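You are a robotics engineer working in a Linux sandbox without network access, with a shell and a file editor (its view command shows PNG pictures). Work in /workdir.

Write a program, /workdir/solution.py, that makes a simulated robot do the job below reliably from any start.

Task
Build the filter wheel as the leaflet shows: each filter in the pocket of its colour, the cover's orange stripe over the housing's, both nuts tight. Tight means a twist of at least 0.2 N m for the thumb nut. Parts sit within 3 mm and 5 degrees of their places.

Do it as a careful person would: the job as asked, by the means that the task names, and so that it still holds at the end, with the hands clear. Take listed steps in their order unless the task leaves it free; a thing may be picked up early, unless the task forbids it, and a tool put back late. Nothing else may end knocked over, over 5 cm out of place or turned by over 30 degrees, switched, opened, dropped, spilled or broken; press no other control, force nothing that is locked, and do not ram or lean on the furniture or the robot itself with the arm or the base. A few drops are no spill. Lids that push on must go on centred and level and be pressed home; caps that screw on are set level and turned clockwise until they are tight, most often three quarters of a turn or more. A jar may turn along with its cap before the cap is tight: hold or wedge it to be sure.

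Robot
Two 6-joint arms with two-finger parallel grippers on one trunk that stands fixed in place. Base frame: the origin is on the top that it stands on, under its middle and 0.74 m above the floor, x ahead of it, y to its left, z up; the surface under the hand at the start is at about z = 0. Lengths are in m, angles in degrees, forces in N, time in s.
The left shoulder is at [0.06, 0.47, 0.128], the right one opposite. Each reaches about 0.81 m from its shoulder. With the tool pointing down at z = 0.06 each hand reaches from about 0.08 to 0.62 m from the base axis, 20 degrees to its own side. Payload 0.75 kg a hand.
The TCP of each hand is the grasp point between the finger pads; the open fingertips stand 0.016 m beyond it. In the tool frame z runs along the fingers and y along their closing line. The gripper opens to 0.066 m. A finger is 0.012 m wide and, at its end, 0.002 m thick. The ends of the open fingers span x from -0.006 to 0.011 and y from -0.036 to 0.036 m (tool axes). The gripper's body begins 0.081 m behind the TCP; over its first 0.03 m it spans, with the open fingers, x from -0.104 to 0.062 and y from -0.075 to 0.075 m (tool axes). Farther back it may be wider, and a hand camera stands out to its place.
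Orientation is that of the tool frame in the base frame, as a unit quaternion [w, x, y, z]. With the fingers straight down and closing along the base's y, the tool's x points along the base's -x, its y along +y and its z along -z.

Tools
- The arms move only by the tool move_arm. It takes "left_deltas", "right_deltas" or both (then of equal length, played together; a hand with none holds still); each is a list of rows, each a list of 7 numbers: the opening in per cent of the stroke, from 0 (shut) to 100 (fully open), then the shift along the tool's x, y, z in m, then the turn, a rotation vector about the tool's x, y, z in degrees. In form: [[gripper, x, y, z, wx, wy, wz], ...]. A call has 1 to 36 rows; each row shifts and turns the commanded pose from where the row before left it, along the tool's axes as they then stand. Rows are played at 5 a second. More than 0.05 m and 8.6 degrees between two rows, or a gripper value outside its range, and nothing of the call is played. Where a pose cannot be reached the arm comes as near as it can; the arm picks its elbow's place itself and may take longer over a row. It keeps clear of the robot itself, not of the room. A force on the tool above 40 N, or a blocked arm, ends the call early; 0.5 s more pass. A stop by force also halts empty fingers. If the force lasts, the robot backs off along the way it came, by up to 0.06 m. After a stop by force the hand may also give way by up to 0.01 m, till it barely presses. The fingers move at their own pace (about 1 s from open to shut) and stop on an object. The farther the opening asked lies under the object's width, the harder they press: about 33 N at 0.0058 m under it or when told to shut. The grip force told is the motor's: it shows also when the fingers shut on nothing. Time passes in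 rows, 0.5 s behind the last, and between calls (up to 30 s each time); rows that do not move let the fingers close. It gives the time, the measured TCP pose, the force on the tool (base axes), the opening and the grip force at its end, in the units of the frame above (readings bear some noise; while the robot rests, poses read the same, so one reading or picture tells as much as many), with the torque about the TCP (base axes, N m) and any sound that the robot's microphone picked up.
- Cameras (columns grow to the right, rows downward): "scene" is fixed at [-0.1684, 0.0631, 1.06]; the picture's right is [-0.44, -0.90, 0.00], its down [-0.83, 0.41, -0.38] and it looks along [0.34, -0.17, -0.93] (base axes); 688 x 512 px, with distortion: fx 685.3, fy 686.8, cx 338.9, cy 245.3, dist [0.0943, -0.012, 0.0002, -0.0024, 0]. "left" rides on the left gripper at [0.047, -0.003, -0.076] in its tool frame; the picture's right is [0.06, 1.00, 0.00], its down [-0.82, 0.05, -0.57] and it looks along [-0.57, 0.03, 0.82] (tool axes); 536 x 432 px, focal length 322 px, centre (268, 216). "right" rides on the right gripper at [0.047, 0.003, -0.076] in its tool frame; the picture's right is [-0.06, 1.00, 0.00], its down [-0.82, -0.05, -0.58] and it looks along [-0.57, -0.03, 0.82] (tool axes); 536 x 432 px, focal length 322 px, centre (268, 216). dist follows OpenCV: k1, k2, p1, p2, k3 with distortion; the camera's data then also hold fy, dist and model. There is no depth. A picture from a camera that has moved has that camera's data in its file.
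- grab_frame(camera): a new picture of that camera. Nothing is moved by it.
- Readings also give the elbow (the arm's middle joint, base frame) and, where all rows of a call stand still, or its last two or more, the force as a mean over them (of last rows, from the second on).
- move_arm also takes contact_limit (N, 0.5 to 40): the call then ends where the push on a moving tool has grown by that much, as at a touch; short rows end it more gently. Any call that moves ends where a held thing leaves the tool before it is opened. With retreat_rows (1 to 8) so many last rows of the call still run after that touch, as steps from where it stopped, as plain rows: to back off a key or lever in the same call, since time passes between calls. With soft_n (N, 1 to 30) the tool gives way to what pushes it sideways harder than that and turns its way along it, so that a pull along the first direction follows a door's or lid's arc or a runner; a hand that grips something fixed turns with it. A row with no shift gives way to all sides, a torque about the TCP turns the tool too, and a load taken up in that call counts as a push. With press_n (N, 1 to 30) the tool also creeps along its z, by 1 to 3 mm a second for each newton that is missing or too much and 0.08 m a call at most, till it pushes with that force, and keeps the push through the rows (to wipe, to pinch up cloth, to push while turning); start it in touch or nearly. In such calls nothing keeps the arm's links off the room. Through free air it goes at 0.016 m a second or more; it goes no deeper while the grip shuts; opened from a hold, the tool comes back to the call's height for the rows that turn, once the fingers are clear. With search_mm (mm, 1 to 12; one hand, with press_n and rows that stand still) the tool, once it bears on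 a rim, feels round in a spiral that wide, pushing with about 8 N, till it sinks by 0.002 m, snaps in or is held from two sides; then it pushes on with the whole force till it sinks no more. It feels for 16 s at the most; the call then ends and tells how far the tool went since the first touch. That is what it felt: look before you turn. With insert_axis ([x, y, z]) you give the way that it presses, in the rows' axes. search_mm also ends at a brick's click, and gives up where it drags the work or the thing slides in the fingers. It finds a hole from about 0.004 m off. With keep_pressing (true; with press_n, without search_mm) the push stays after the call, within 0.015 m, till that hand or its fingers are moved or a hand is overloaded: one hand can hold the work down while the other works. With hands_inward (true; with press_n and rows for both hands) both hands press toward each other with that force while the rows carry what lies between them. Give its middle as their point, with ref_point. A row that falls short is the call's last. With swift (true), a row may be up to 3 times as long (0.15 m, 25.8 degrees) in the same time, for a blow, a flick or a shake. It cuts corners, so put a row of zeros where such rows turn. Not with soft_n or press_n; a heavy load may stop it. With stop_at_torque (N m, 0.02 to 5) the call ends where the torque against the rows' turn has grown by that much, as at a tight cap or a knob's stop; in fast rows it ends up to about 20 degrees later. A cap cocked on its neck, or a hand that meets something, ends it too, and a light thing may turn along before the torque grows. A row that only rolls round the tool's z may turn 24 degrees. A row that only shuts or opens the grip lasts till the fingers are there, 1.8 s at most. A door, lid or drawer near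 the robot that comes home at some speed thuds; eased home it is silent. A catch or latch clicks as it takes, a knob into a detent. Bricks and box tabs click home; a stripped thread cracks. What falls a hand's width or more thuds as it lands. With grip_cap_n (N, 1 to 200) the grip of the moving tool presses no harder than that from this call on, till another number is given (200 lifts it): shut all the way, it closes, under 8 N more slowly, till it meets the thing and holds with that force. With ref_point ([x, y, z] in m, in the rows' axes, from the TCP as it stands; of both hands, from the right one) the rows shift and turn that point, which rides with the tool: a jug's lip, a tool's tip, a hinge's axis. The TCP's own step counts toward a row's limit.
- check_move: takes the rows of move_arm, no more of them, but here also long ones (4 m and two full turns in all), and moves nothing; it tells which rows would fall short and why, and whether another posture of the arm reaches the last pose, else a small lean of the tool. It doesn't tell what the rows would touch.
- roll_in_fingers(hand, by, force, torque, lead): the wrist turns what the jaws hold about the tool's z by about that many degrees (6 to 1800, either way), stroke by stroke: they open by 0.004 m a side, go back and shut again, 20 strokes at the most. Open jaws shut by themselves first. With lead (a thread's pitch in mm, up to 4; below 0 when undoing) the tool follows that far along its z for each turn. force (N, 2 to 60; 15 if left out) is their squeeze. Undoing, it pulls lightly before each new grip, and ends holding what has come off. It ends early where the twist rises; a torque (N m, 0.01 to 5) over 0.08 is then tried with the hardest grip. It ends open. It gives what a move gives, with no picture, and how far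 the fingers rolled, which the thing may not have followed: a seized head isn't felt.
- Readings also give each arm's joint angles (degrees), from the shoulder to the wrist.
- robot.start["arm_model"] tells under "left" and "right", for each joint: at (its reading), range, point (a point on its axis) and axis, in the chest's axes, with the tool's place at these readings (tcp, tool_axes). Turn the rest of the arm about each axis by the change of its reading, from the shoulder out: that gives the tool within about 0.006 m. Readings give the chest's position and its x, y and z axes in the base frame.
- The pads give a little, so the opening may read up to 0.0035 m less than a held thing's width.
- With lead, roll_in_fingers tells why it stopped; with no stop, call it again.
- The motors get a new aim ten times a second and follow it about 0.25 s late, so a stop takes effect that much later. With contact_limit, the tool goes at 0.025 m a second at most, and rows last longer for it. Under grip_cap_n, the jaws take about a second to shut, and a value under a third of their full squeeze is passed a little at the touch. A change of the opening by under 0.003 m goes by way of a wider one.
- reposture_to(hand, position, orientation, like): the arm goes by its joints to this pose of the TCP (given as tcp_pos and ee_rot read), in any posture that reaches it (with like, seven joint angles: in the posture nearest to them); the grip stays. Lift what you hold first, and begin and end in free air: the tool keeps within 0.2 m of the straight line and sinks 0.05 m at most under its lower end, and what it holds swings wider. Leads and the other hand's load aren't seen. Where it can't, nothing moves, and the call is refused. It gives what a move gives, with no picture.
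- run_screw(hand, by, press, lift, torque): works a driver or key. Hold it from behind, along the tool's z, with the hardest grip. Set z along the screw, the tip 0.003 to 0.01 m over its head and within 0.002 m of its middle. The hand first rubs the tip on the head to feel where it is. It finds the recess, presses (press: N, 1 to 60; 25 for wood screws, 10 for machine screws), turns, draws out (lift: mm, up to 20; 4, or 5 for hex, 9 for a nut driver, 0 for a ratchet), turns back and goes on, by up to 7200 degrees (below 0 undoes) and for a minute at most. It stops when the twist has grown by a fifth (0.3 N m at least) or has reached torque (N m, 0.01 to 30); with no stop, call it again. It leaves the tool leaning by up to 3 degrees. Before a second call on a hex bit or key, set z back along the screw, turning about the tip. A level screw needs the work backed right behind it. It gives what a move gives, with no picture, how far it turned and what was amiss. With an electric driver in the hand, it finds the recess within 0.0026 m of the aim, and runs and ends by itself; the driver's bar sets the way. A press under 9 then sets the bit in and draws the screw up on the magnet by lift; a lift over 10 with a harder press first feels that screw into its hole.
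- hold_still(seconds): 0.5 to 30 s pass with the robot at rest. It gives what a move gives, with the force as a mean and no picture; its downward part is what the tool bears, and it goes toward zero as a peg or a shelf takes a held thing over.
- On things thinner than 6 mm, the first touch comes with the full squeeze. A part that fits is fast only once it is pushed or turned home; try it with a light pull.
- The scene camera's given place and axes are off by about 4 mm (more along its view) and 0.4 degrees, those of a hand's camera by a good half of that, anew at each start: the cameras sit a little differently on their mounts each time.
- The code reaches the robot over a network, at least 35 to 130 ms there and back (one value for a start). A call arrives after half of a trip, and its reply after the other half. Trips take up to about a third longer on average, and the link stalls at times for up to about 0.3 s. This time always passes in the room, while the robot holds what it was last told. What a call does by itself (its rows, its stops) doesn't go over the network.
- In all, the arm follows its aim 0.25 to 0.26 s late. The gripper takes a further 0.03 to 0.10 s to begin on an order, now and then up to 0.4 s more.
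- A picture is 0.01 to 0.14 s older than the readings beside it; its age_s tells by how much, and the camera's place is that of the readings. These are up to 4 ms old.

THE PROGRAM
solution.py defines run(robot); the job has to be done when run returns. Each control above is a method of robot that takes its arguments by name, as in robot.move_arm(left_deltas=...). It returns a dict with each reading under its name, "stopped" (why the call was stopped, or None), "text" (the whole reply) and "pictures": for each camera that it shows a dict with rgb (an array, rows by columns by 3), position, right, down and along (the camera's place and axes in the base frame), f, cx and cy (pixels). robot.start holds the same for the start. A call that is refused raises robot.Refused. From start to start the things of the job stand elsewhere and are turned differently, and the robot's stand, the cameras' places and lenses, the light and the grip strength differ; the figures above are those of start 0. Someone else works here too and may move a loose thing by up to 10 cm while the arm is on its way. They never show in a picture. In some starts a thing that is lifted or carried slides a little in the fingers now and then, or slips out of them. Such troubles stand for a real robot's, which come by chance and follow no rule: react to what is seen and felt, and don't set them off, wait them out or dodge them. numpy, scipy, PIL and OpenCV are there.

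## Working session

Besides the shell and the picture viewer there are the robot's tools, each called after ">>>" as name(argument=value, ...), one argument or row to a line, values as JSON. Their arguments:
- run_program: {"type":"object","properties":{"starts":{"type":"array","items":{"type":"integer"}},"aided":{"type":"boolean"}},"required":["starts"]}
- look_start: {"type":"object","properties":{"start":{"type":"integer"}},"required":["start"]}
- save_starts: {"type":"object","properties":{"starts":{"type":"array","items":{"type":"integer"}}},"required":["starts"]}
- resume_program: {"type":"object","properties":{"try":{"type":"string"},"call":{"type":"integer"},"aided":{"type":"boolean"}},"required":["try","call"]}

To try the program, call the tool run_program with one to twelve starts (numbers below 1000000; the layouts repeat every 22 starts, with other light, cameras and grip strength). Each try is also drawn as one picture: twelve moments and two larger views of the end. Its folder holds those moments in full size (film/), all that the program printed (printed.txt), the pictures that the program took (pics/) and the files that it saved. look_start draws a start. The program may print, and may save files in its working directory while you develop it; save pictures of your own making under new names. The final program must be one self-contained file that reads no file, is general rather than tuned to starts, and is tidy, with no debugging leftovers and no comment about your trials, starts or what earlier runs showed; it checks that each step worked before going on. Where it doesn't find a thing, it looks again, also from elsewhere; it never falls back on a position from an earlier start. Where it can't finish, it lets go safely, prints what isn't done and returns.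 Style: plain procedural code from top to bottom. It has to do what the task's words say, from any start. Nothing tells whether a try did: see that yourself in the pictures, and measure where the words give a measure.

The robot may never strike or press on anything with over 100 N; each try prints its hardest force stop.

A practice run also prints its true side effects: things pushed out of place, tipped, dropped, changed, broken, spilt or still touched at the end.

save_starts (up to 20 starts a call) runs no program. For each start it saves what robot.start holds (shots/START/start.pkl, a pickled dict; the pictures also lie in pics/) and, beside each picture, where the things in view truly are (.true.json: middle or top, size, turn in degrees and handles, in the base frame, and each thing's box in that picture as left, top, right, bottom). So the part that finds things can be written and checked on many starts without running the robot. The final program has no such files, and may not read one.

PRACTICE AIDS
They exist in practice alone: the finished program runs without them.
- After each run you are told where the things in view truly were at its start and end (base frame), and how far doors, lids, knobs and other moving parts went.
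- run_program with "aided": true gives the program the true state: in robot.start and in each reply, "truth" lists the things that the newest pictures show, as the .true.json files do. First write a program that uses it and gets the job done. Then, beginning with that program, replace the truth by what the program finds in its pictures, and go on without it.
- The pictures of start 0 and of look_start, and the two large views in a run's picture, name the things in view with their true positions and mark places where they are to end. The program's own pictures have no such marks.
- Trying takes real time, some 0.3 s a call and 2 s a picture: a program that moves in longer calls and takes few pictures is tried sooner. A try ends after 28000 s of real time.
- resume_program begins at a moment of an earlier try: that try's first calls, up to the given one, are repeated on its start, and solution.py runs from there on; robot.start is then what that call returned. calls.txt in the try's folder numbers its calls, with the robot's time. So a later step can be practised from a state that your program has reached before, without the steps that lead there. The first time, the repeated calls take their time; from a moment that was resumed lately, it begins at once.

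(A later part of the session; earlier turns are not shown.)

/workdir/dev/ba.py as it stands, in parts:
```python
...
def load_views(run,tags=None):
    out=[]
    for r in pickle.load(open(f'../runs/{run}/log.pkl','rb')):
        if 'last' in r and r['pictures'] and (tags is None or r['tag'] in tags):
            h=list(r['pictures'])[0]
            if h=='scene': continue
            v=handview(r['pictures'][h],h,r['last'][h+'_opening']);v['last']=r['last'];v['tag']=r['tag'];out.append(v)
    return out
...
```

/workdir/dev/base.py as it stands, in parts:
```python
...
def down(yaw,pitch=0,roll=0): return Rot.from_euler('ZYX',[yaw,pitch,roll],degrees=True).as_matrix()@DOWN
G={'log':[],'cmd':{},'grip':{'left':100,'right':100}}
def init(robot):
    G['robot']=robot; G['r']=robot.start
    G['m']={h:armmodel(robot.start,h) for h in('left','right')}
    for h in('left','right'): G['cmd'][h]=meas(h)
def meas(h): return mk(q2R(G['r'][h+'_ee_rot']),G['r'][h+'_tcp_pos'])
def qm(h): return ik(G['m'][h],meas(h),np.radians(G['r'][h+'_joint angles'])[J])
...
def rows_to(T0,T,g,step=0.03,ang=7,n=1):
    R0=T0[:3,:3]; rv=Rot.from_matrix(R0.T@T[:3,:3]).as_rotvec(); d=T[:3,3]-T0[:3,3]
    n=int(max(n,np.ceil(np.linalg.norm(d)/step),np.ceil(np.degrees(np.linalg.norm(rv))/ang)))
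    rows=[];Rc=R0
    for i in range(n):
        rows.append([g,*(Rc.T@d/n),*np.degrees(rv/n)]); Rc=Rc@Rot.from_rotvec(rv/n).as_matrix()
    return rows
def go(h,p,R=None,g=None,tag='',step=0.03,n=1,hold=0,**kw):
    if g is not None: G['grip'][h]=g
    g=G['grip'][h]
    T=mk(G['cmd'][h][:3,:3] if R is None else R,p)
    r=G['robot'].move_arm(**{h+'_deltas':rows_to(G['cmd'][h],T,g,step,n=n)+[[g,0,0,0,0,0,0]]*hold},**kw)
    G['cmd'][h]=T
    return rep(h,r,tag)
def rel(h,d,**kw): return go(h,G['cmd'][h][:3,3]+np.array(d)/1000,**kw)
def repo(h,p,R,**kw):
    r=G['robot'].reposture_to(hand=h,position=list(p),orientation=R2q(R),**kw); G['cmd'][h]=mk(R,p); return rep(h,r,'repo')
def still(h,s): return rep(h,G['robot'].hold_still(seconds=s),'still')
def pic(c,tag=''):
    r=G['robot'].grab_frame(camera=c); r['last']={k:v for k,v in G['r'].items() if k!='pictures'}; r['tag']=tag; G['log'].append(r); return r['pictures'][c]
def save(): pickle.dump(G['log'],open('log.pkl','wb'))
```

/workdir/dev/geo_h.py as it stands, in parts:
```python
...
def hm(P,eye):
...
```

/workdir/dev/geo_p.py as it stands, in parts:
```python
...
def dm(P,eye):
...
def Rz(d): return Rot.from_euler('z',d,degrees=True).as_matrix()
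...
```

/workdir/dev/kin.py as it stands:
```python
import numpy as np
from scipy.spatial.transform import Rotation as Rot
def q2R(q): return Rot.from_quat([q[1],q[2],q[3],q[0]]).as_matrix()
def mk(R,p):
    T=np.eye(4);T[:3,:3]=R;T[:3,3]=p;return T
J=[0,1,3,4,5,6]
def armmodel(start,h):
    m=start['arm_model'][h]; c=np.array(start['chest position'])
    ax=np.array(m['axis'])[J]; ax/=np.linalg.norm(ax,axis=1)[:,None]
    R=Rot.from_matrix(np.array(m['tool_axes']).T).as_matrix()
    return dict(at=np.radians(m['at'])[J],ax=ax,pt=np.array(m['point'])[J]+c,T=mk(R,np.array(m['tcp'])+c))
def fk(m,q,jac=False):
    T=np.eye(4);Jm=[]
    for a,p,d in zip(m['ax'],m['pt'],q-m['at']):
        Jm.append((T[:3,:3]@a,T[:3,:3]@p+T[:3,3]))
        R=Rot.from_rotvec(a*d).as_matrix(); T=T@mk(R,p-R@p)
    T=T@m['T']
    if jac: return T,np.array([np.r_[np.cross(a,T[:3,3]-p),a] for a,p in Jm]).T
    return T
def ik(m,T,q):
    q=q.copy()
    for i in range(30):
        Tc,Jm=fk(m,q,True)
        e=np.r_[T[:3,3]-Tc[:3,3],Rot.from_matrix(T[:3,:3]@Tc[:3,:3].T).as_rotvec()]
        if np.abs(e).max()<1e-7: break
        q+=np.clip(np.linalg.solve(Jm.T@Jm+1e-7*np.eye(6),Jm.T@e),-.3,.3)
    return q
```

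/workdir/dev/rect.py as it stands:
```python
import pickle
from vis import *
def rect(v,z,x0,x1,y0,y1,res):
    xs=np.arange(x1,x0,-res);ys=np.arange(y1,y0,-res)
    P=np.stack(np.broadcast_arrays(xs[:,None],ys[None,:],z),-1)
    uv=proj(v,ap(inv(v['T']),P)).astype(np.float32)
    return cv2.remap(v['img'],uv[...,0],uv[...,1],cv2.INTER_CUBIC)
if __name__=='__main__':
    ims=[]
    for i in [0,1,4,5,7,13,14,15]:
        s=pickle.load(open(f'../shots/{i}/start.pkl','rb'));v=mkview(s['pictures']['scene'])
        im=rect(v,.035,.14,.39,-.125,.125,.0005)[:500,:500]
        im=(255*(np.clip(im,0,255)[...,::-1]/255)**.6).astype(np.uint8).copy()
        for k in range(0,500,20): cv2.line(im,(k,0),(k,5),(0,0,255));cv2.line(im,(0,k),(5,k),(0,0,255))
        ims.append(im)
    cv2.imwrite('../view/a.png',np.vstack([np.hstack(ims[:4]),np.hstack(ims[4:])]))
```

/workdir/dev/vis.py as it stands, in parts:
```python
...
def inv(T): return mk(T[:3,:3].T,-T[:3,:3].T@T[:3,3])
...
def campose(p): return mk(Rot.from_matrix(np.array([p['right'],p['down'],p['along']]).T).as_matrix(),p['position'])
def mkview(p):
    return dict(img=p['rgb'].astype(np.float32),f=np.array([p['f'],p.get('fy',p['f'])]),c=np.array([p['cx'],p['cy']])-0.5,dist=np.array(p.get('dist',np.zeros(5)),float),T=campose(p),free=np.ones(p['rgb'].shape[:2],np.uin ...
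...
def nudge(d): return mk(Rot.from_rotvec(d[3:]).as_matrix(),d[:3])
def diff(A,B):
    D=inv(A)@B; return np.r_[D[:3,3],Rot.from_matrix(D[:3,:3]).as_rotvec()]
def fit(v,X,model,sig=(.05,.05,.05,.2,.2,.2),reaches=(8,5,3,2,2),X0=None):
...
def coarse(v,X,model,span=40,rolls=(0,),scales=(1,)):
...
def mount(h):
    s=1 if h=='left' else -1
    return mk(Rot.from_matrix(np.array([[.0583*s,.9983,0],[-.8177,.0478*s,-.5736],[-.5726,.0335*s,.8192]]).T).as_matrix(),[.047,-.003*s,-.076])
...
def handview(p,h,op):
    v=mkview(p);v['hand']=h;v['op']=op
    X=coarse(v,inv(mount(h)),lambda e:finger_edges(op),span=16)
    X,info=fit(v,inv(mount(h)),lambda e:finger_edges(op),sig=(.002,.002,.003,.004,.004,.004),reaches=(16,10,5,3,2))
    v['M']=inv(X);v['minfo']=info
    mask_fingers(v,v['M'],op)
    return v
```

View /workdir/view/a.png

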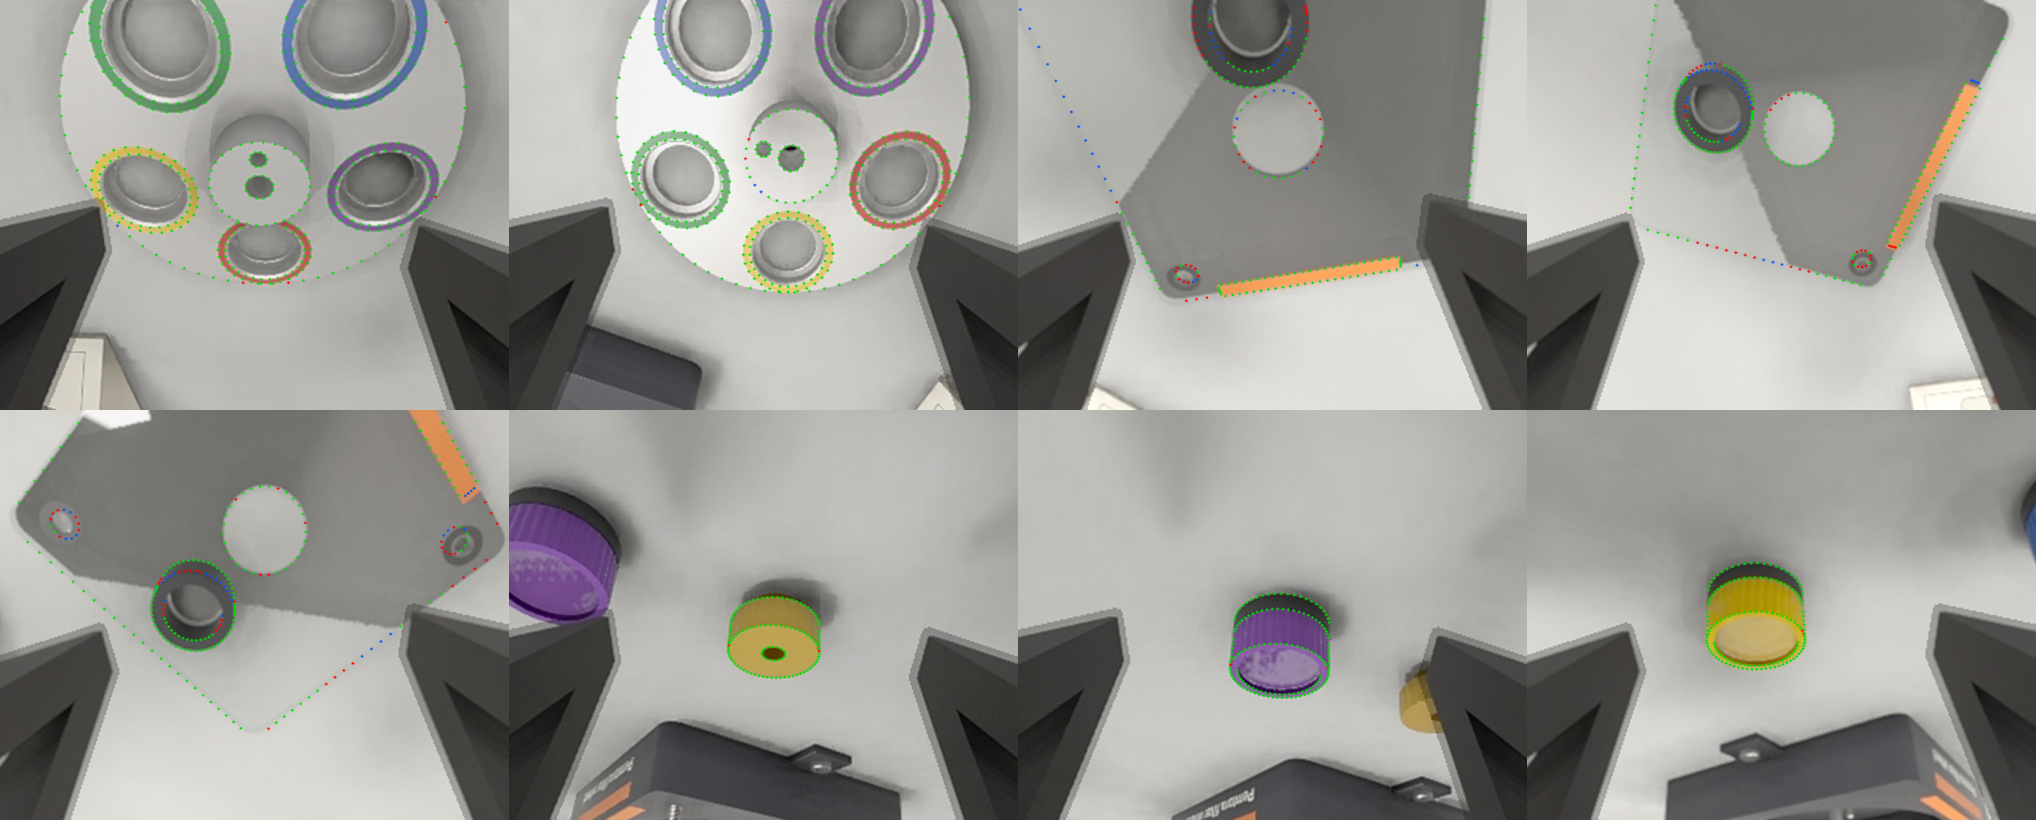

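```bash
cd /workdir/dev; cat > cal.py <<'EOF'
from geo_p import *
from kin import *
from scipy.optimize import least_squares
s=pickle.load(open('../shots/0/start.pkl','rb'));AM={h:armmodel(s,h) for h in('left','right')}
V,Xs,P=pickle.load(open('/tmp/VH2.pkl','rb'))
O=[]
for v,X in zip(V,Xs):
    X,info=fit(v,X,lambda e:hm(P,e),sig=(.01,.01,.01,.05,.05,.05),reaches=(2,2))
    if info['n']>200: O.append((v,X,info['cov'],0))
PD=dict(rp=42.23,zt=9.15,ro=18.08,ri=15.45,R=60.5,rh=15.03,zh=23,rc=4.23,xp=-9.57,rpin=2.45)
for v in [v for v in pickle.load(open('/tmp/V6.pkl','rb'))+load_views('005_start0',['disc']) if v['tag']=='disc']:
    m=lambda e:dm(PD,e);X=coarse(v,inv(v['T'])@mk(Rz(7),[.29,.213,0]),m);X,info=fit(v,X,m,sig=(.01,.01,.01,.03,.03,.03));O.append((v,X,info['cov'],1))
for v,_,_,_ in O:
    h=v['hand'];q=np.radians(v['last'][h+'_joint angles'])[J]
    v['q']=ik(AM[h],v['T']@inv(mount(h)),q)
    v['q1']=ik(AM[h],mk(q2R(v['last'][h+'_ee_rot']),v['last'][h+'_tcp_pos']),q)
    print(h,diff(fk(AM[h],v['q1']),fk(AM[h],v['q']))*1000,np.degrees(v['q']-q))
pickle.dump([({k:x for k,x in v.items() if k not in('img','grad','free')},X,c,k) for v,X,c,k in O],open('/tmp/O.pkl','wb'))
EOF
python3 cal.py | awk 'NR%3==0'
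cat > cal2.py <<'EOF'
from geo_p import *
from kin import *
from scipy.optimize import least_squares
s=pickle.load(open('../shots/0/start.pkl','rb'));AM={h:armmodel(s,h) for h in('left','right')}
O=pickle.load(open('/tmp/O.pkl','rb'))
def res(x,mode,show=False):
    out=[]
    for v,X,cov,k in O:
        h=v['hand'];b=x[9:][(0 if h=='left' else 15):][:15];q=v['q1' if 'q1' in mode else 'q'].copy()
        T=fk(AM[h],q);r=np.hypot(T[0,3]-.06,abs(T[1,3])*0+T[1,3]-(.47 if h=='left' else -.47))
        qq=q+np.radians(b[:6])
        if 'sag' in mode: qq[1]+=np.radians(b[6])*(r-.45)/.2;qq[2]+=np.radians(b[7])*(np.cos(q[1]+q[2]-np.pi/2)-.9);qq[4]+=np.radians(b[8])*T[:2,2]@(T[:2,3]-[.06,.47 if h=='left' else -.47])/r
        C=fk(AM[h],qq)@v['M']
        if 'mount' in mode: C=fk(AM[h],qq)@nudge(np.r_[b[9:12]/1000,np.radians(b[12:15])])@v['M']
        W=mk(Rz(x[2]),[.23+x[0]/1000,.02+x[1]/1000,x[8]/1000]) if k==0 else mk(Rz(7+x[6]),[.29+x[4]/1000,.213+x[5]/1000,0])
        Xs=X.copy();Xs[:3,3]*=1+x[3 if k==0 else 7]/100
        d=diff(Xs,inv(C)@W);out.append(np.r_[d[:3]*1000/.3,np.degrees(d[3:])/.1])
        if show: print(h[0],k,d[:3]*1000,np.degrees(d[3:]),np.sqrt(np.diag(cov))*[1e3,1e3,1e3,57,57,57])
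    return np.r_[np.concatenate(out),x/5,x[4:6]/.5]
for mode in ('q1','q','q sag','q sag mount'):
    o=least_squares(res,np.zeros(39),args=(mode,),loss='soft_l1');x=o.x
    print(mode,'cost',o.cost,'H',x[:4],'D',x[4:8],'dz',x[8]);print(x[9:24]);print(x[24:])
    r=o.fun[:6*len(O)].reshape(-1,6);print('rms',r.std(0)*[.3,.3,.3,.1,.1,.1])
EOF
python3 cal2.py
```

```text
left [-0.87  0.19  1.02  2.23 -2.55 -1.38] [-0.11  0.    0.01  0.01 -0.27 -0.02]
left [-0.11  0.9   0.72  1.03 -3.22 -0.44] [-0.1   0.19 -0.23  0.16 -0.01 -0.07]
left [-0.   -0.27  0.32 -0.05 -1.07 -0.07] [-0.05  0.17 -0.08 -0.    0.08 -0.  ]
left [-0.19 -0.45  0.72 -0.2   1.03 -0.1 ] [-0.08  0.13 -0.08 -0.03 -0.05 -0.02]
left [-0.23  0.84  0.58  2.08 -1.35  0.71] [-0.18  0.13 -0.16  0.1  -0.08 -0.1 ]
right [-0.37  0.02  0.62 -2.46 -2.56  3.35] [-0.01  0.06  0.08  0.1  -0.09  0.11]
right [ 0.28 -1.12  0.13  0.82 -0.38  2.5 ] [ 0.06 -0.1   0.13 -0.01  0.04  0.18]
right [-0.    0.3   0.43 -1.83 -0.78  2.77] [-0.   -0.    0.1   0.09 -0.16  0.14]
left [-0.7  -0.14  0.59  1.69 -1.49  0.47] [-0.09  0.18 -0.01 -0.03 -0.1  -0.04]
left [ 0.39 -0.2   0.53  0.27 -1.1  -1.96] [-0.06  0.15 -0.02 -0.03 -0.11 -0.01]
left [-0.39  0.49  0.84  1.07 -4.22  0.23] [-0.1   0.19 -0.11  0.19 -0.15 -0.21]
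q1 cost 128.07902888468644 H [-2.27 -0.83 -0.15  1.98] D [ 2.57 -0.18 -0.07 -0.63] dz -1.6139608022649115
[-0.35 -0.13  0.41  1.3  -1.35  0.3   0.    0.   -0.    0.    0.    0.   -0.    0.    0.  ]
[ 0.66 -0.17  0.06 -1.59 -0.94  3.07  0.    0.    0.    0.    0.    0.    0.    0.    0.  ]
rms [0.43 0.42 0.28 0.21 0.19 0.07]
q cost 109.04111656808833 H [-2.58 -0.5  -0.3   1.42] D [ 2.2  -0.15 -0.24 -1.07] dz -1.0322335525949817
[-0.27 -0.22  0.56  1.27 -1.35  0.21  0.    0.   -0.    0.   -0.   -0.   -0.    0.    0.  ]
[ 0.66 -0.03 -0.15 -1.62 -0.9   3.06  0.    0.    0.    0.    0.    0.    0.    0.    0.  ]
rms [0.5  0.44 0.23 0.15 0.15 0.06]
q sag cost 100.10129664737677 H [-3.75 -0.48 -0.43  1.37] D [ 1.42 -0.34 -0.38 -0.93] dz -1.6700960098730335
[-0.15 -0.27  0.73  1.28 -1.46  0.2   0.25 -0.08 -0.08  0.    0.    0.    0.    0.   -0.  ]
[ 0.77 -0.21  0.18 -1.62 -1.09  3.3   0.27 -0.27 -0.36  0.    0.    0.    0.    0.    0.  ]
rms [0.5  0.4  0.17 0.13 0.16 0.05]
q sag mount cost 54.75987789956134 H [-2.2  -0.16 -0.34  1.11] D [ 2.64 -0.15 -0.27 -0.66] dz -0.5435203798493646
[-0.36 -0.16  0.56  1.31 -1.33  0.04  0.16  0.16 -0.14  0.06 -0.29 -0.57  0.08 -0.1  -0.04]
[ 0.57  0.2  -0.29 -1.53 -0.87  1.5   0.09 -0.01 -0.22 -0.28  0.29 -1.44 -0.14 -0.16  1.5 ]
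rms [0.24 0.26 0.19 0.07 0.13 0.06]
```

```bash
cd /workdir/dev; python3 -c "
from geo_h import *
from geo_p import Rz
for i in range(22):
    s=pickle.load(open(f'../shots/{i}/start.pkl','rb'));o=[]
    for h in('left','right'):
        d=diff(mount(h),inv(mk(q2R(s[h+'_ee_rot']),s[h+'_tcp_pos']))@campose(s['pictures'][h]));o+=[mount(h)[:3,:3]@d[:3]*1000,np.degrees(d[3:])]
    v=mkview(s['pictures']['scene']);best=None
    PH=dict(a=76.8,b=76.8,H=32,rc=8.3,R=63.1,zf=9.1,zw=11.5,rw=15.5,s0=-75.7,s1=-67.9,sw=45.4,x1=60,y1=-60,x2=-60,y2=60,rs=3.04,rsh=3.9)
    m=lambda e:hm(PH,e)
    X=coarse(v,inv(v['T'])@mk(np.eye(3),[.25,0,0]),m,span=60);X,info=fit(v,X,m,sig=(.01,.01,.002,.003,.003,.1),reaches=(4,3,2))
    W=v['T']@X;z=v['T'][:3,3];p=z+(W[:3,3]-z)*z[2]/(z[2]-W[2,3])
    print(i,*o,'housing',p[:2]*1000,np.degrees(np.arctan2(W[1,0],W[0,0])).round(1),round(info['share'],2))
"
cd /workdir; cat > solution.py <<'EOF'
import sys; sys.path.insert(0,'/workdir/dev')
from base import *
from vis import handview,fit,coarse,inv,diff,mount
from geo_h import hm
PH=dict(a=76.8,b=76.8,H=32,rc=8.3,R=63.1,zf=9.1,zw=11.5,rw=15.5,s0=-75.7,s1=-67.9,sw=45.4,x1=60,y1=-60,x2=-60,y2=60,rs=3.04,rsh=3.9)
def path(h,Ts,tag=''):
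    rows=[];T0=G['cmd'][h]
    for T in Ts: rows+=rows_to(T0,T,100,0.045,8);T0=T
    r=G['robot'].move_arm(**{h+'_deltas':rows});G['cmd'][h]=T0;G['r']=r
S={}
def see(h,T,tag):
    p=pic(h);v=handview(p,h,.066);m=lambda e:hm(PH,e);W=mk(np.eye(3),[.227,.021,0])
    X=coarse(v,inv(v['T'])@W,m) if 'W' not in S else inv(v['T'])@S['W']
    X,info=fit(v,X,m,sig=(.01,.01,.01,.05,.05,.05));S['W']=v['T']@X;S.setdefault('W0',S['W']);S.setdefault('M',v['M'])
    C=v['T']@inv(mount(h));Tv=S['W0']@inv(X)@inv(mount(h))
    f=lambda A:np.r_[(A-T)[:3,3]*1000,Rot.from_matrix(A[:3,:3]@T[:3,:3].T).as_rotvec(degrees=True)].round(2)
    q=qm(h);print(tag,'read',f(meas(h))[:3],'cam',f(C)[:3],'vis',f(Tv),'lag',np.degrees(q-ik(G['m'][h],G['cmd'][h],q)))
def run(robot):
    init(robot);h='left';m=G['m'][h]
    repo(h,[0.215,0.02,0.12],down(0))
    rng=np.random.default_rng(0)
    d=np.radians([.8,3,2.4,1,-2,1.5])
    for k in range(8):
        T=mk(down(0),np.array([0.215,0.02,0.10])+np.r_[rng.normal(size=2)*.002,0]);q=ik(m,T,qm(h))
        ss=[1,1,.6,.3,.1,0] if k<4 else [1,1,.8,.6,.45,.3,.2,.1,.05,0]
        path(h,[fk(m,q-s*d) for s in ss]);see(h,T,f'{k} app')
        if k in(0,4):
            for t in(.5,2): G['r']=robot.hold_still(seconds=t);see(h,T,'   wait')
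        if k in(1,2,5,6):
            for j in range(3):
                Ts=[]
                for i in range(1 if k%4==1 else 3): T=mk(T[:3,:3],T[:3,3]-[0,0,.006/(1 if k%4==1 else 3)]);Ts.append(T)
                path(h,Ts);see(h,T,'   down')
    go(h,[0.12,0.27,0.10],down(0));go(h,[0.17,0.27,0.05],down(0),g=0,hold=5)
    for lim in (4,8):
        go(h,[0.17,0.27,0.04]);go(h,[0.17,0.27,0.03],step=.003)
        r=go(h,[0.17,0.27,-0.01],step=.002,contact_limit=lim,tag='touch');print(meas(h)[:3,3]*1000,r['text'][-500:])
        c=G['cmd'][h].copy();G['cmd'][h]=meas(h);still(h,1);rel(h,(0,0,30));rel(h,(0,0,-10))
    save()
EOF
```

```text
0 [-0.47 -0.22  0.61] [ 0.02  0.01 -0.04] [0.29 0.03 0.54] [-0.02 -0.13  0.09] housing [238.02  22.68] -0.3 0.96
1 [-0.05 -0.43  0.64] [-0.12  0.14 -0.09] [-0.15  0.64  0.16] [-0.05 -0.    0.11] housing [270.79 -32.31] 0.1 0.95
2 [0.14 0.38 0.54] [-0.06  0.1  -0.12] [-0.11 -0.42  0.44] [-0.04 -0.06  0.07] housing [281.28  13.64] 0.4 0.82
3 [-0.47 -0.37  0.63] [-0.11  0.16 -0.05] [0.15 0.04 0.55] [-0.05  0.11 -0.04] housing [278.56 -27.46] -0.0 0.9
4 [-0.05 -0.29  0.62] [-0.14  0.01 -0.11] [0.09 0.22 0.61] [-0.03 -0.06  0.11] housing [271.9   67.53] 0.4 0.88
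5 [0.65 0.51 0.86] [-0.05  0.06 -0.15] [-0.39 -0.31  0.34] [-0.   -0.11  0.01] housing [263.92 -34.32] -0.4 0.97
6 [0.29 0.42 0.53] [-0.2   0.03 -0.11] [-0.3  -0.26  0.55] [-0.1  -0.08  0.06] housing [278.51 -29.56] -0.2 0.94
7 [ 0.03 -0.27  0.62] [-0.04 -0.05 -0.11] [-0.06  0.17  0.54] [-0.1  -0.19  0.11] housing [279.8  -24.19] 0.0 0.95
8 [-0.56  0.68  0.92] [-0.04  0.09 -0.18] [ 0.09 -0.58  0.35] [-0.06 -0.01 -0.02] housing [282.86  31.12] -0.1 0.96
9 [-0.56  0.22  0.52] [ 0.01 -0.03 -0.08] [-0.05 -0.07  0.53] [-0.14 -0.19  0.11] housing [279.19 -36.98] -0.2 0.92
10 [-0.19 -0.45  0.75] [-0.05  0.07  0.01] [0.16 0.04 0.35] [-0.09 -0.06  0.23] housing [273.51 -34.48] -0.3 0.94
11 [ 0.39 -0.48  0.81] [-0.22 -0.06 -0.03] [0.15 0.19 0.54] [-0.19 -0.1   0.08] housing [232.56  13.36] 0.0 0.93
12 [ 0.38 -0.08  0.64] [-0.03 -0.01 -0.08] [-0.26  0.12  0.33] [-0.07 -0.12  0.08] housing [224.7   25.98] 0.3 0.97
13 [0.34 0.38 0.53] [-0.09  0.09 -0.12] [-0.31 -0.33  0.44] [-0.02 -0.08  0.13] housing [228.12  23.47] 0.1 0.95
14 [-0.24 -0.3   0.35] [-0.09  0.14 -0.1 ] [-0.1   0.14  0.44] [-0.12 -0.06  0.02] housing [226.64  20.16] 0.1 0.93
15 [-0.26  0.78  0.53] [-0.04 -0.   -0.01] [-0.15 -0.41  0.55] [-0.05 -0.14  0.12] housing [269.12 -25.78] -0.2 0.98
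16 [-0.36  0.43  0.63] [-0.19  0.04 -0.07] [0.19 0.13 0.54] [-0.23 -0.2   0.05] housing [278.84 -35.52] 0.0 0.96
17 [-0.42 -0.32  0.62] [-0.04  0.26 -0.18] [ 0.31 -0.15  0.36] [-0.04  0.05 -0.06] housing [230.46  20.91] -0.1 0.9
18 [0.19 0.98 0.64] [-0.02  0.16 -0.07] [-0.21 -0.38  0.24] [-0.02 -0.    0.17] housing [276.97 -24.52] 0.0 0.94
19 [0.16 0.7  0.64] [-0.05  0.11  0.05] [-0.2  -0.41  0.35] [0.04 0.04 0.15] housing [276.6  -13.05] -0.2 0.96
20 [-0.16  0.73  0.54] [ 0.05  0.09 -0.11] [-0.3  -0.37  0.34] [-0.07 -0.13  0.02] housing [260.64 -31.97] -0.4 0.94
21 [0.34 0.28 0.33] [-0.04  0.15 -0.2 ] [-0.42  0.11  0.34] [-0.02 -0.07  0.12] housing [268.21 -25.79] 0.2 0.96
```

>>> run_program(
  starts=[0],
)

```text
start 0: the program ran to its end; ended at 65 s after 63 calls; force stops 0; side effects: none; picture: runs/007_start0/film.png
truly, at the start (base frame, m): filter disc middle [0.29, 0.213, 0.012], turned -83.0 degrees; red filter middle [0.338, -0.104, 0.009], turned 142.0 degrees; yellow filter middle [0.156, -0.155, 0.009], turned 135.0 degrees; green filter middle [0.092, 0.298, 0.009], turned -122.0 degrees; blue filter middle [0.073, -0.139, 0.009], turned 7.0 degrees; purple filter middle [0.087, 0.173, 0.009], turned 139.0 degrees; clear cover middle [0.263, -0.341, 0.011], turned 157.0 degrees; thumb nut middle [0.015, 0.09, 0.008], turned -22.0 degrees; thumb nut middle [0.145, 0.182, 0.008], turned -180.0 degrees; leaflet middle [0.523, -0.057, 0.133], turned -85.0 degrees
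truly, at the end (base frame, m): filter disc middle [0.29, 0.213, 0.012], turned -83.0 degrees; red filter middle [0.338, -0.104, 0.009], turned 142.0 degrees; yellow filter middle [0.156, -0.155, 0.009], turned 135.0 degrees; green filter middle [0.092, 0.298, 0.009], turned -122.0 degrees; blue filter middle [0.073, -0.139, 0.009], turned 7.0 degrees; purple filter middle [0.087, 0.173, 0.009], turned 139.0 degrees; clear cover middle [0.263, -0.341, 0.011], turned 157.0 degrees; thumb nut middle [0.015, 0.09, 0.008], turned -22.0 degrees; thumb nut middle [0.145, 0.182, 0.008], turned -180.0 degrees; leaflet middle [0.523, -0.057, 0.133], turned -85.0 degrees
ked; the commanded pose now lies on the row's line, as far along as the tool got 
[168.9 269.4  16.8] .02, 0.0, -0.01]
right_opening: 0.0662
right_finger_force: 0.0
right_joint angles: [49.2, -0.2, 0.0, 79.4, 0.2, 101.6, 49.0]
right_elbow: [0.0976, -0.429, 0.4285]
left joints allow a turn about the tool's z of: [230.0, -110.0]
chest position: [-0.0001, 0.0001, 0.1279]
chest axes: [[1.0, 0.0, 0.0], [0.0, 1.0, 0.0001], [0.0, -0.0001, 1.0]]
stopped in row 9 (left hand): the force on the tool changed by as much as was asked; the commanded pose now lies on the row's line, as far along as the tool got
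l still 55.1 cmd [169. 269.  17.] err [0. 0. 0.] qerr [0. 0. 0. 0. 0. 0.] tau [ 0.1  -0.88 -0.98 -0.09 -0.08 -0.07]  
l  55.9 cmd [169. 269.  47.] err [-1.4  3.  -5. ] qerr [ 0.06  0.62  0.63 -0.16 -0.54  0.28] tau [ 0.23  1.1   1.02  0.08 -0.26 -0.02]  
l  56.6 cmd [169. 269.  37.] err [ 0.9 -1.8  2.6] qerr [ 0.05 -0.31 -0.34 -0.05  0.24  0.19] tau [-0.03 -0.67 -1.03 -0.04 -0.02  0.  ]  
l  57.4 cmd [170. 270.  40.] err [-0.4 -1.4 -0.7] qerr [ 0.29  0.2  -0.03 -0.06 -0.33  0.33] tau [ 0.16 -0.12 -0.87  0.01 -0.76 -0.04]  
l  58.8 cmd [170. 270.  30.] err [ 1.2 -3.3  2.8] qerr [ 0.12 -0.16 -0.56  0.03  0.21  0.1 ] tau [ 0.35 -0.82 -1.47  0.13 -0.17 -0.04]  
l touch 61.4 cmd [170. 270. -10.] err [ 1.  -2.5 26.9] qerr [ 0.06 -5.09 -1.9   0.02  6.47  0.06] tau [0.06 0.01 0.94 0.06 0.28 0.03] stopped in row 10 (left hand): the force on the tool changed by as much as was asked; the commanded pose now lies on the row's line, as far along as the tool got 
[171.  267.5  16.9] rque: [0.0, 0.0, 0.01]
right_opening: 0.0662
right_finger_force: 0.1
right_joint angles: [49.2, -0.2, 0.0, 79.4, 0.3, 101.6, 49.0]
right_elbow: [0.0976, -0.429, 0.4285]
left joints allow a turn about the tool's z of: [230.0, -110.0]
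chest position: [-0.0001, 0.0001, 0.1279]
chest axes: [[1.0, 0.0, 0.0], [0.0, 1.0, 0.0], [0.0, 0.0, 1.0]]
stopped in row 10 (left hand): the force on the tool changed by as much as was asked; the commanded pose now lies on the row's line, as far along as the tool got
l still 63.0 cmd [171. 268.  17.] err [-0.1  0.2  0. ] qerr [ 0.05  0.02 -0.02 -0.08  0.1   0.1 ] tau [ 0.03 -0.34 -0.8   0.01 -0.58  0.02]  
l  63.8 cmd [171. 268.  47.] err [-2.5  5.  -5. ] qerr [-0.01  0.56  0.68 -0.07  0.03  0.04] tau [ 0.    1.29  1.51 -0.08 -0.07 -0.04]  
l  64.6 cmd [171. 268.  37.] err [0.  0.6 3.2] qerr [-0.02 -0.54 -0.26 -0.07  0.9   0.03] tau [ 0.12 -0.93 -1.39  0.02 -0.09 -0.03]
```

```bash
cd /workdir; head -28 $(ls -d runs/*/ | tail -1)/printed.txt | cut -c1-170
```

```text
l repo 1.8 cmd [215.  20. 120.] err [  0.1   1.  -15.3] qerr [-0.07  1.84  0.01  0.04  0.11 -0.42] tau [ 0.13 -0.56 -4.56  0.1  -3.22 -0.01]  
0 app read [ 1.05  0.46 -2.6 ] cam [ 1.58  0.58 -3.1 ] vis [ 1.58  0.58 -3.1   0.33 -0.1  -0.03] lag [-0.04  0.31  0.01 -0.23 -0.03 -0.1 ]
   wait read [ 0.75  0.66 -2.9 ] cam [ 1.36  0.75 -3.51] vis [ 1.21  0.81 -3.51  0.35 -0.08 -0.06] lag [-0.06  0.29  0.09 -0.12 -0.06 -0.15]
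   wait read [ 0.15  0.96 -3.5 ] cam [ 1.11  0.85 -4.24] vis [ 0.98  1.23 -4.23  0.44 -0.06 -0.08] lag [ 0.01  0.3   0.2  -0.15 -0.06 -0.07]
1 app read [ 1.62  1.59 -2.6 ] cam [ 2.17  1.3  -3.34] vis [ 2.2   1.49 -3.14  0.26 -0.06  0.11] lag [-0.2   0.16  0.25 -0.12 -0.09 -0.06]
   down read [ 1.72  1.09 -2.3 ] cam [ 2.32  0.76 -3.02] vis [ 2.41  1.16 -2.93  0.19 -0.09  0.14] lag [-0.21  0.18  0.16 -0.08 -0.12 -0.07]
   down read [ 1.22  1.99 -2.5 ] cam [ 1.55  2.01 -3.66] vis [ 2.05  2.5  -2.92  0.22 -0.1   0.14] lag [-0.17  0.07  0.38 -0.12 -0.13 -0.02]
   down read [ 1.22  1.59 -2.7 ] cam [ 2.    1.6  -3.23] vis [ 2.27  2.12 -2.99  0.21 -0.1   0.16] lag [-0.15  0.17  0.27 -0.12 -0.11 -0.  ]
2 app read [ 1.47  1.98 -2.7 ] cam [ 2.16  1.8  -3.49] vis [ 2.03  2.19 -3.37  0.37  0.02 -0.06] lag [-0.23  0.18  0.23 -0.04  0.05 -0.33]
   down read [ 1.57  0.98 -2.4 ] cam [ 2.17  0.83 -2.88] vis [ 2.29  1.14 -3.08  0.25 -0.03 -0.06] lag [-0.17  0.27  0.04 -0.12  0.02 -0.25]
   down read [ 0.97  1.28 -2.4 ] cam [ 1.63  1.33 -3.01] vis [ 1.99  1.77 -3.09  0.35 -0.   -0.06] lag [-0.14  0.28  0.02 -0.04  0.17 -0.25]
   down read [ 1.07  1.18 -1.9 ] cam [ 1.65  1.03 -2.5 ] vis [ 2.07  1.81 -2.54  0.25 -0.03 -0.06] lag [-0.11  0.26 -0.04 -0.16  0.22 -0.17]
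3 app read [ 1.49  1.41 -1.3 ] cam [ 2.23  1.46 -2.1 ] vis [ 2.23  1.48 -1.94  0.31 -0.11 -0.17] lag [-0.12  0.17 -0.02 -0.27  0.25 -0.28]
4 app read [ 1.31  2.03 -4.4 ] cam [ 1.97  2.21 -5.14] vis [ 2.22  1.9  -4.58  0.41  0.04  0.08] lag [-0.2   0.32  0.34 -0.08 -0.08 -0.06]
   wait read [ 0.91  2.13 -4.9 ] cam [ 1.74  2.19 -5.46] vis [ 1.54  2.28 -5.74  0.74  0.11  0.09] lag [-0.17  0.48  0.18 -0.04  0.17 -0.04]
   wait read [ 1.01  2.03 -5.4 ] cam [ 1.62  2.24 -5.66] vis [ 1.44  2.21 -5.96  0.8   0.12  0.09] lag [-0.18  0.53  0.2  -0.04  0.11 -0.05]
5 app read [ 0.95  2.12 -4.7 ] cam [ 1.34  2.25 -5.46] vis [ 1.56  2.33 -5.34  0.55 -0.06  0.07] lag [-0.1   0.35  0.36 -0.23 -0.06 -0.04]
   down read [ 0.95  0.92 -2.1 ] cam [ 1.78  0.83 -3.15] vis [ 1.68  1.28 -2.96  0.66 -0.03  0.06] lag [-0.05  0.45 -0.31 -0.23  0.52  0.01]
   down read [ 0.25  1.02 -1.5 ] cam [ 0.6   1.11 -2.33] vis [ 0.9   1.46 -2.24  0.56 -0.09  0.1 ] lag [ 0.01  0.28 -0.16 -0.19  0.42  0.06]
   down read [ 0.25  0.82 -2.4 ] cam [ 0.76  0.85 -3.45] vis [ 1.08  1.18 -2.94  0.57 -0.1   0.09] lag [ 0.02  0.37 -0.14 -0.19  0.31  0.07]
6 app read [ 1.45  0.84 -2.4 ] cam [ 1.85  0.43 -3.18] vis [ 2.09  0.98 -3.05  0.36 -0.15 -0.17] lag [-0.15  0.28  0.02 -0.11  0.03 -0.24]
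   down read [ 0.75  0.74 -2.3 ] cam [ 1.28  0.54 -3.27] vis [ 1.38  0.74 -2.69  0.42  0.1   0.24] lag [-0.14  0.38 -0.16  0.07  0.29  0.07]
   down read [ 0.65  0.94 -2.  ] cam [ 1.25  0.54 -2.69] vis [ 1.3   1.34 -2.82  0.46  0.1   0.26] lag [-0.14  0.32 -0.13  0.07  0.32  0.07]
   down read [ 0.45  0.94 -2.3 ] cam [ 1.05  0.98 -2.69] vis [ 1.25  1.8  -2.96  0.4   0.05  0.28] lag [-0.12  0.33 -0.09  0.08  0.26  0.09]
7 app read [ 1.09  0.86 -3.2 ] cam [ 1.5  0.7 -4.1] vis [ 1.58  0.95 -3.73  0.38 -0.13  0.11] lag [-0.05  0.34  0.07 -0.26 -0.02  0.13]
l  46.9 cmd [120. 270. 100.] err [-0.4 -1.8 -2.5] qerr [ 0.37  0.92 -0.18 -0.14 -0.29  0.54] tau [-0.25 -0.43 -2.52 -0.18 -1.68  0.01]  
l  49.0 cmd [170. 270.  50.] err [-1.9  0.8  0.3] qerr [ 0.43 -0.05 -0.03 -0.15  0.53  0.29] tau [ 0.33 -0.93 -1.1   0.17  0.18 -0.02]  
l  49.8 cmd [170. 270.  40.] err [-1.9  0.   0.8] qerr [ 0.52  0.   -0.2  -0.15  0.66  0.28] tau [-0.02 -1.28 -2.15 -0.08 -0.3  -0.02]  
```

```bash
cd /workdir/dev; cat > col.py <<'EOF'
import pickle,json
from rect import *
np.set_printoptions(precision=2,suppress=True,linewidth=200)
rows={};tiles={}
for i in range(22):
    s=pickle.load(open(f'../shots/{i}/start.pkl','rb'));v=mkview(s['pictures']['scene'])
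    top=rect(v,.015,-.05,.5,-.5,.5,.002);ref=np.median(top[50:220,100:400].reshape(-1,3)[top[50:220,100:400].mean(2).ravel()>100],0)
    for t in json.load(open(f'../shots/{i}/pics/000_scene.true.json'))['things']:
        if t['size'][0]>.03: continue
        x,y=t['centre'][:2];im=rect(v,.015,x-.03,x+.03,y-.03,y+.03,.001)[:60,:60]/ref
        tiles.setdefault(t['name'],[]).append(im)
        sat=im.max(2)-im.min(2);m=sat>.6*sat.max()
        if sat.max()>.2: rows.setdefault(t['name'],[]).append(np.median(im[m],0))
for k,r in rows.items():
    r=np.array(r);h=cv2.cvtColor(np.float32(r[None]),cv2.COLOR_RGB2HSV)[0];print(k,len(r),np.percentile(h,[0,10,50,90,100],axis=0).T.ravel())
T=[tiles[k] for k in tiles if k!='thumb nut']+[tiles['thumb nut'][:22],tiles['thumb nut'][22:]]
cv2.imwrite('../view/a.png',np.vstack([np.hstack((t+[t[0]*0]*22)[:22]) for t in T])[...,::-1]*190)
EOF
python3 col.py
```

```text
red filter 22 [2.5  2.66 3.02 3.32 3.45 0.57 0.61 0.71 0.82 0.85 0.62 0.74 0.86 0.93 0.96]
yellow filter 22 [43.63 44.65 45.83 47.19 47.51  0.63  0.68  0.8   0.92  0.96  0.87  0.96  1.04  1.08  1.08]
green filter 20 [128.06 129.95 131.32 134.57 135.69   0.41   0.47   0.57   0.72   0.76   0.39   0.52   0.57   0.6    0.62]
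blue filter 22 [219.52 221.87 222.57 223.03 223.92   0.52   0.56   0.65   0.67   0.8    0.65   0.76   0.82   0.85   0.92]
purple filter 22 [269.85 270.21 271.07 271.54 271.81   0.38   0.44   0.53   0.54   0.63   0.57   0.6    0.66   0.74   0.75]
thumb nut 42 [40.28 40.62 41.57 42.17 47.23  0.58  0.66  0.69  0.72  0.74  0.64  0.77  0.96  1.21  1.45][ WARN:0@2.292] global loadsave.cpp:1063 imwrite_ Unsupported depth image for selected encoder is fallbacked to CV_8U.
```

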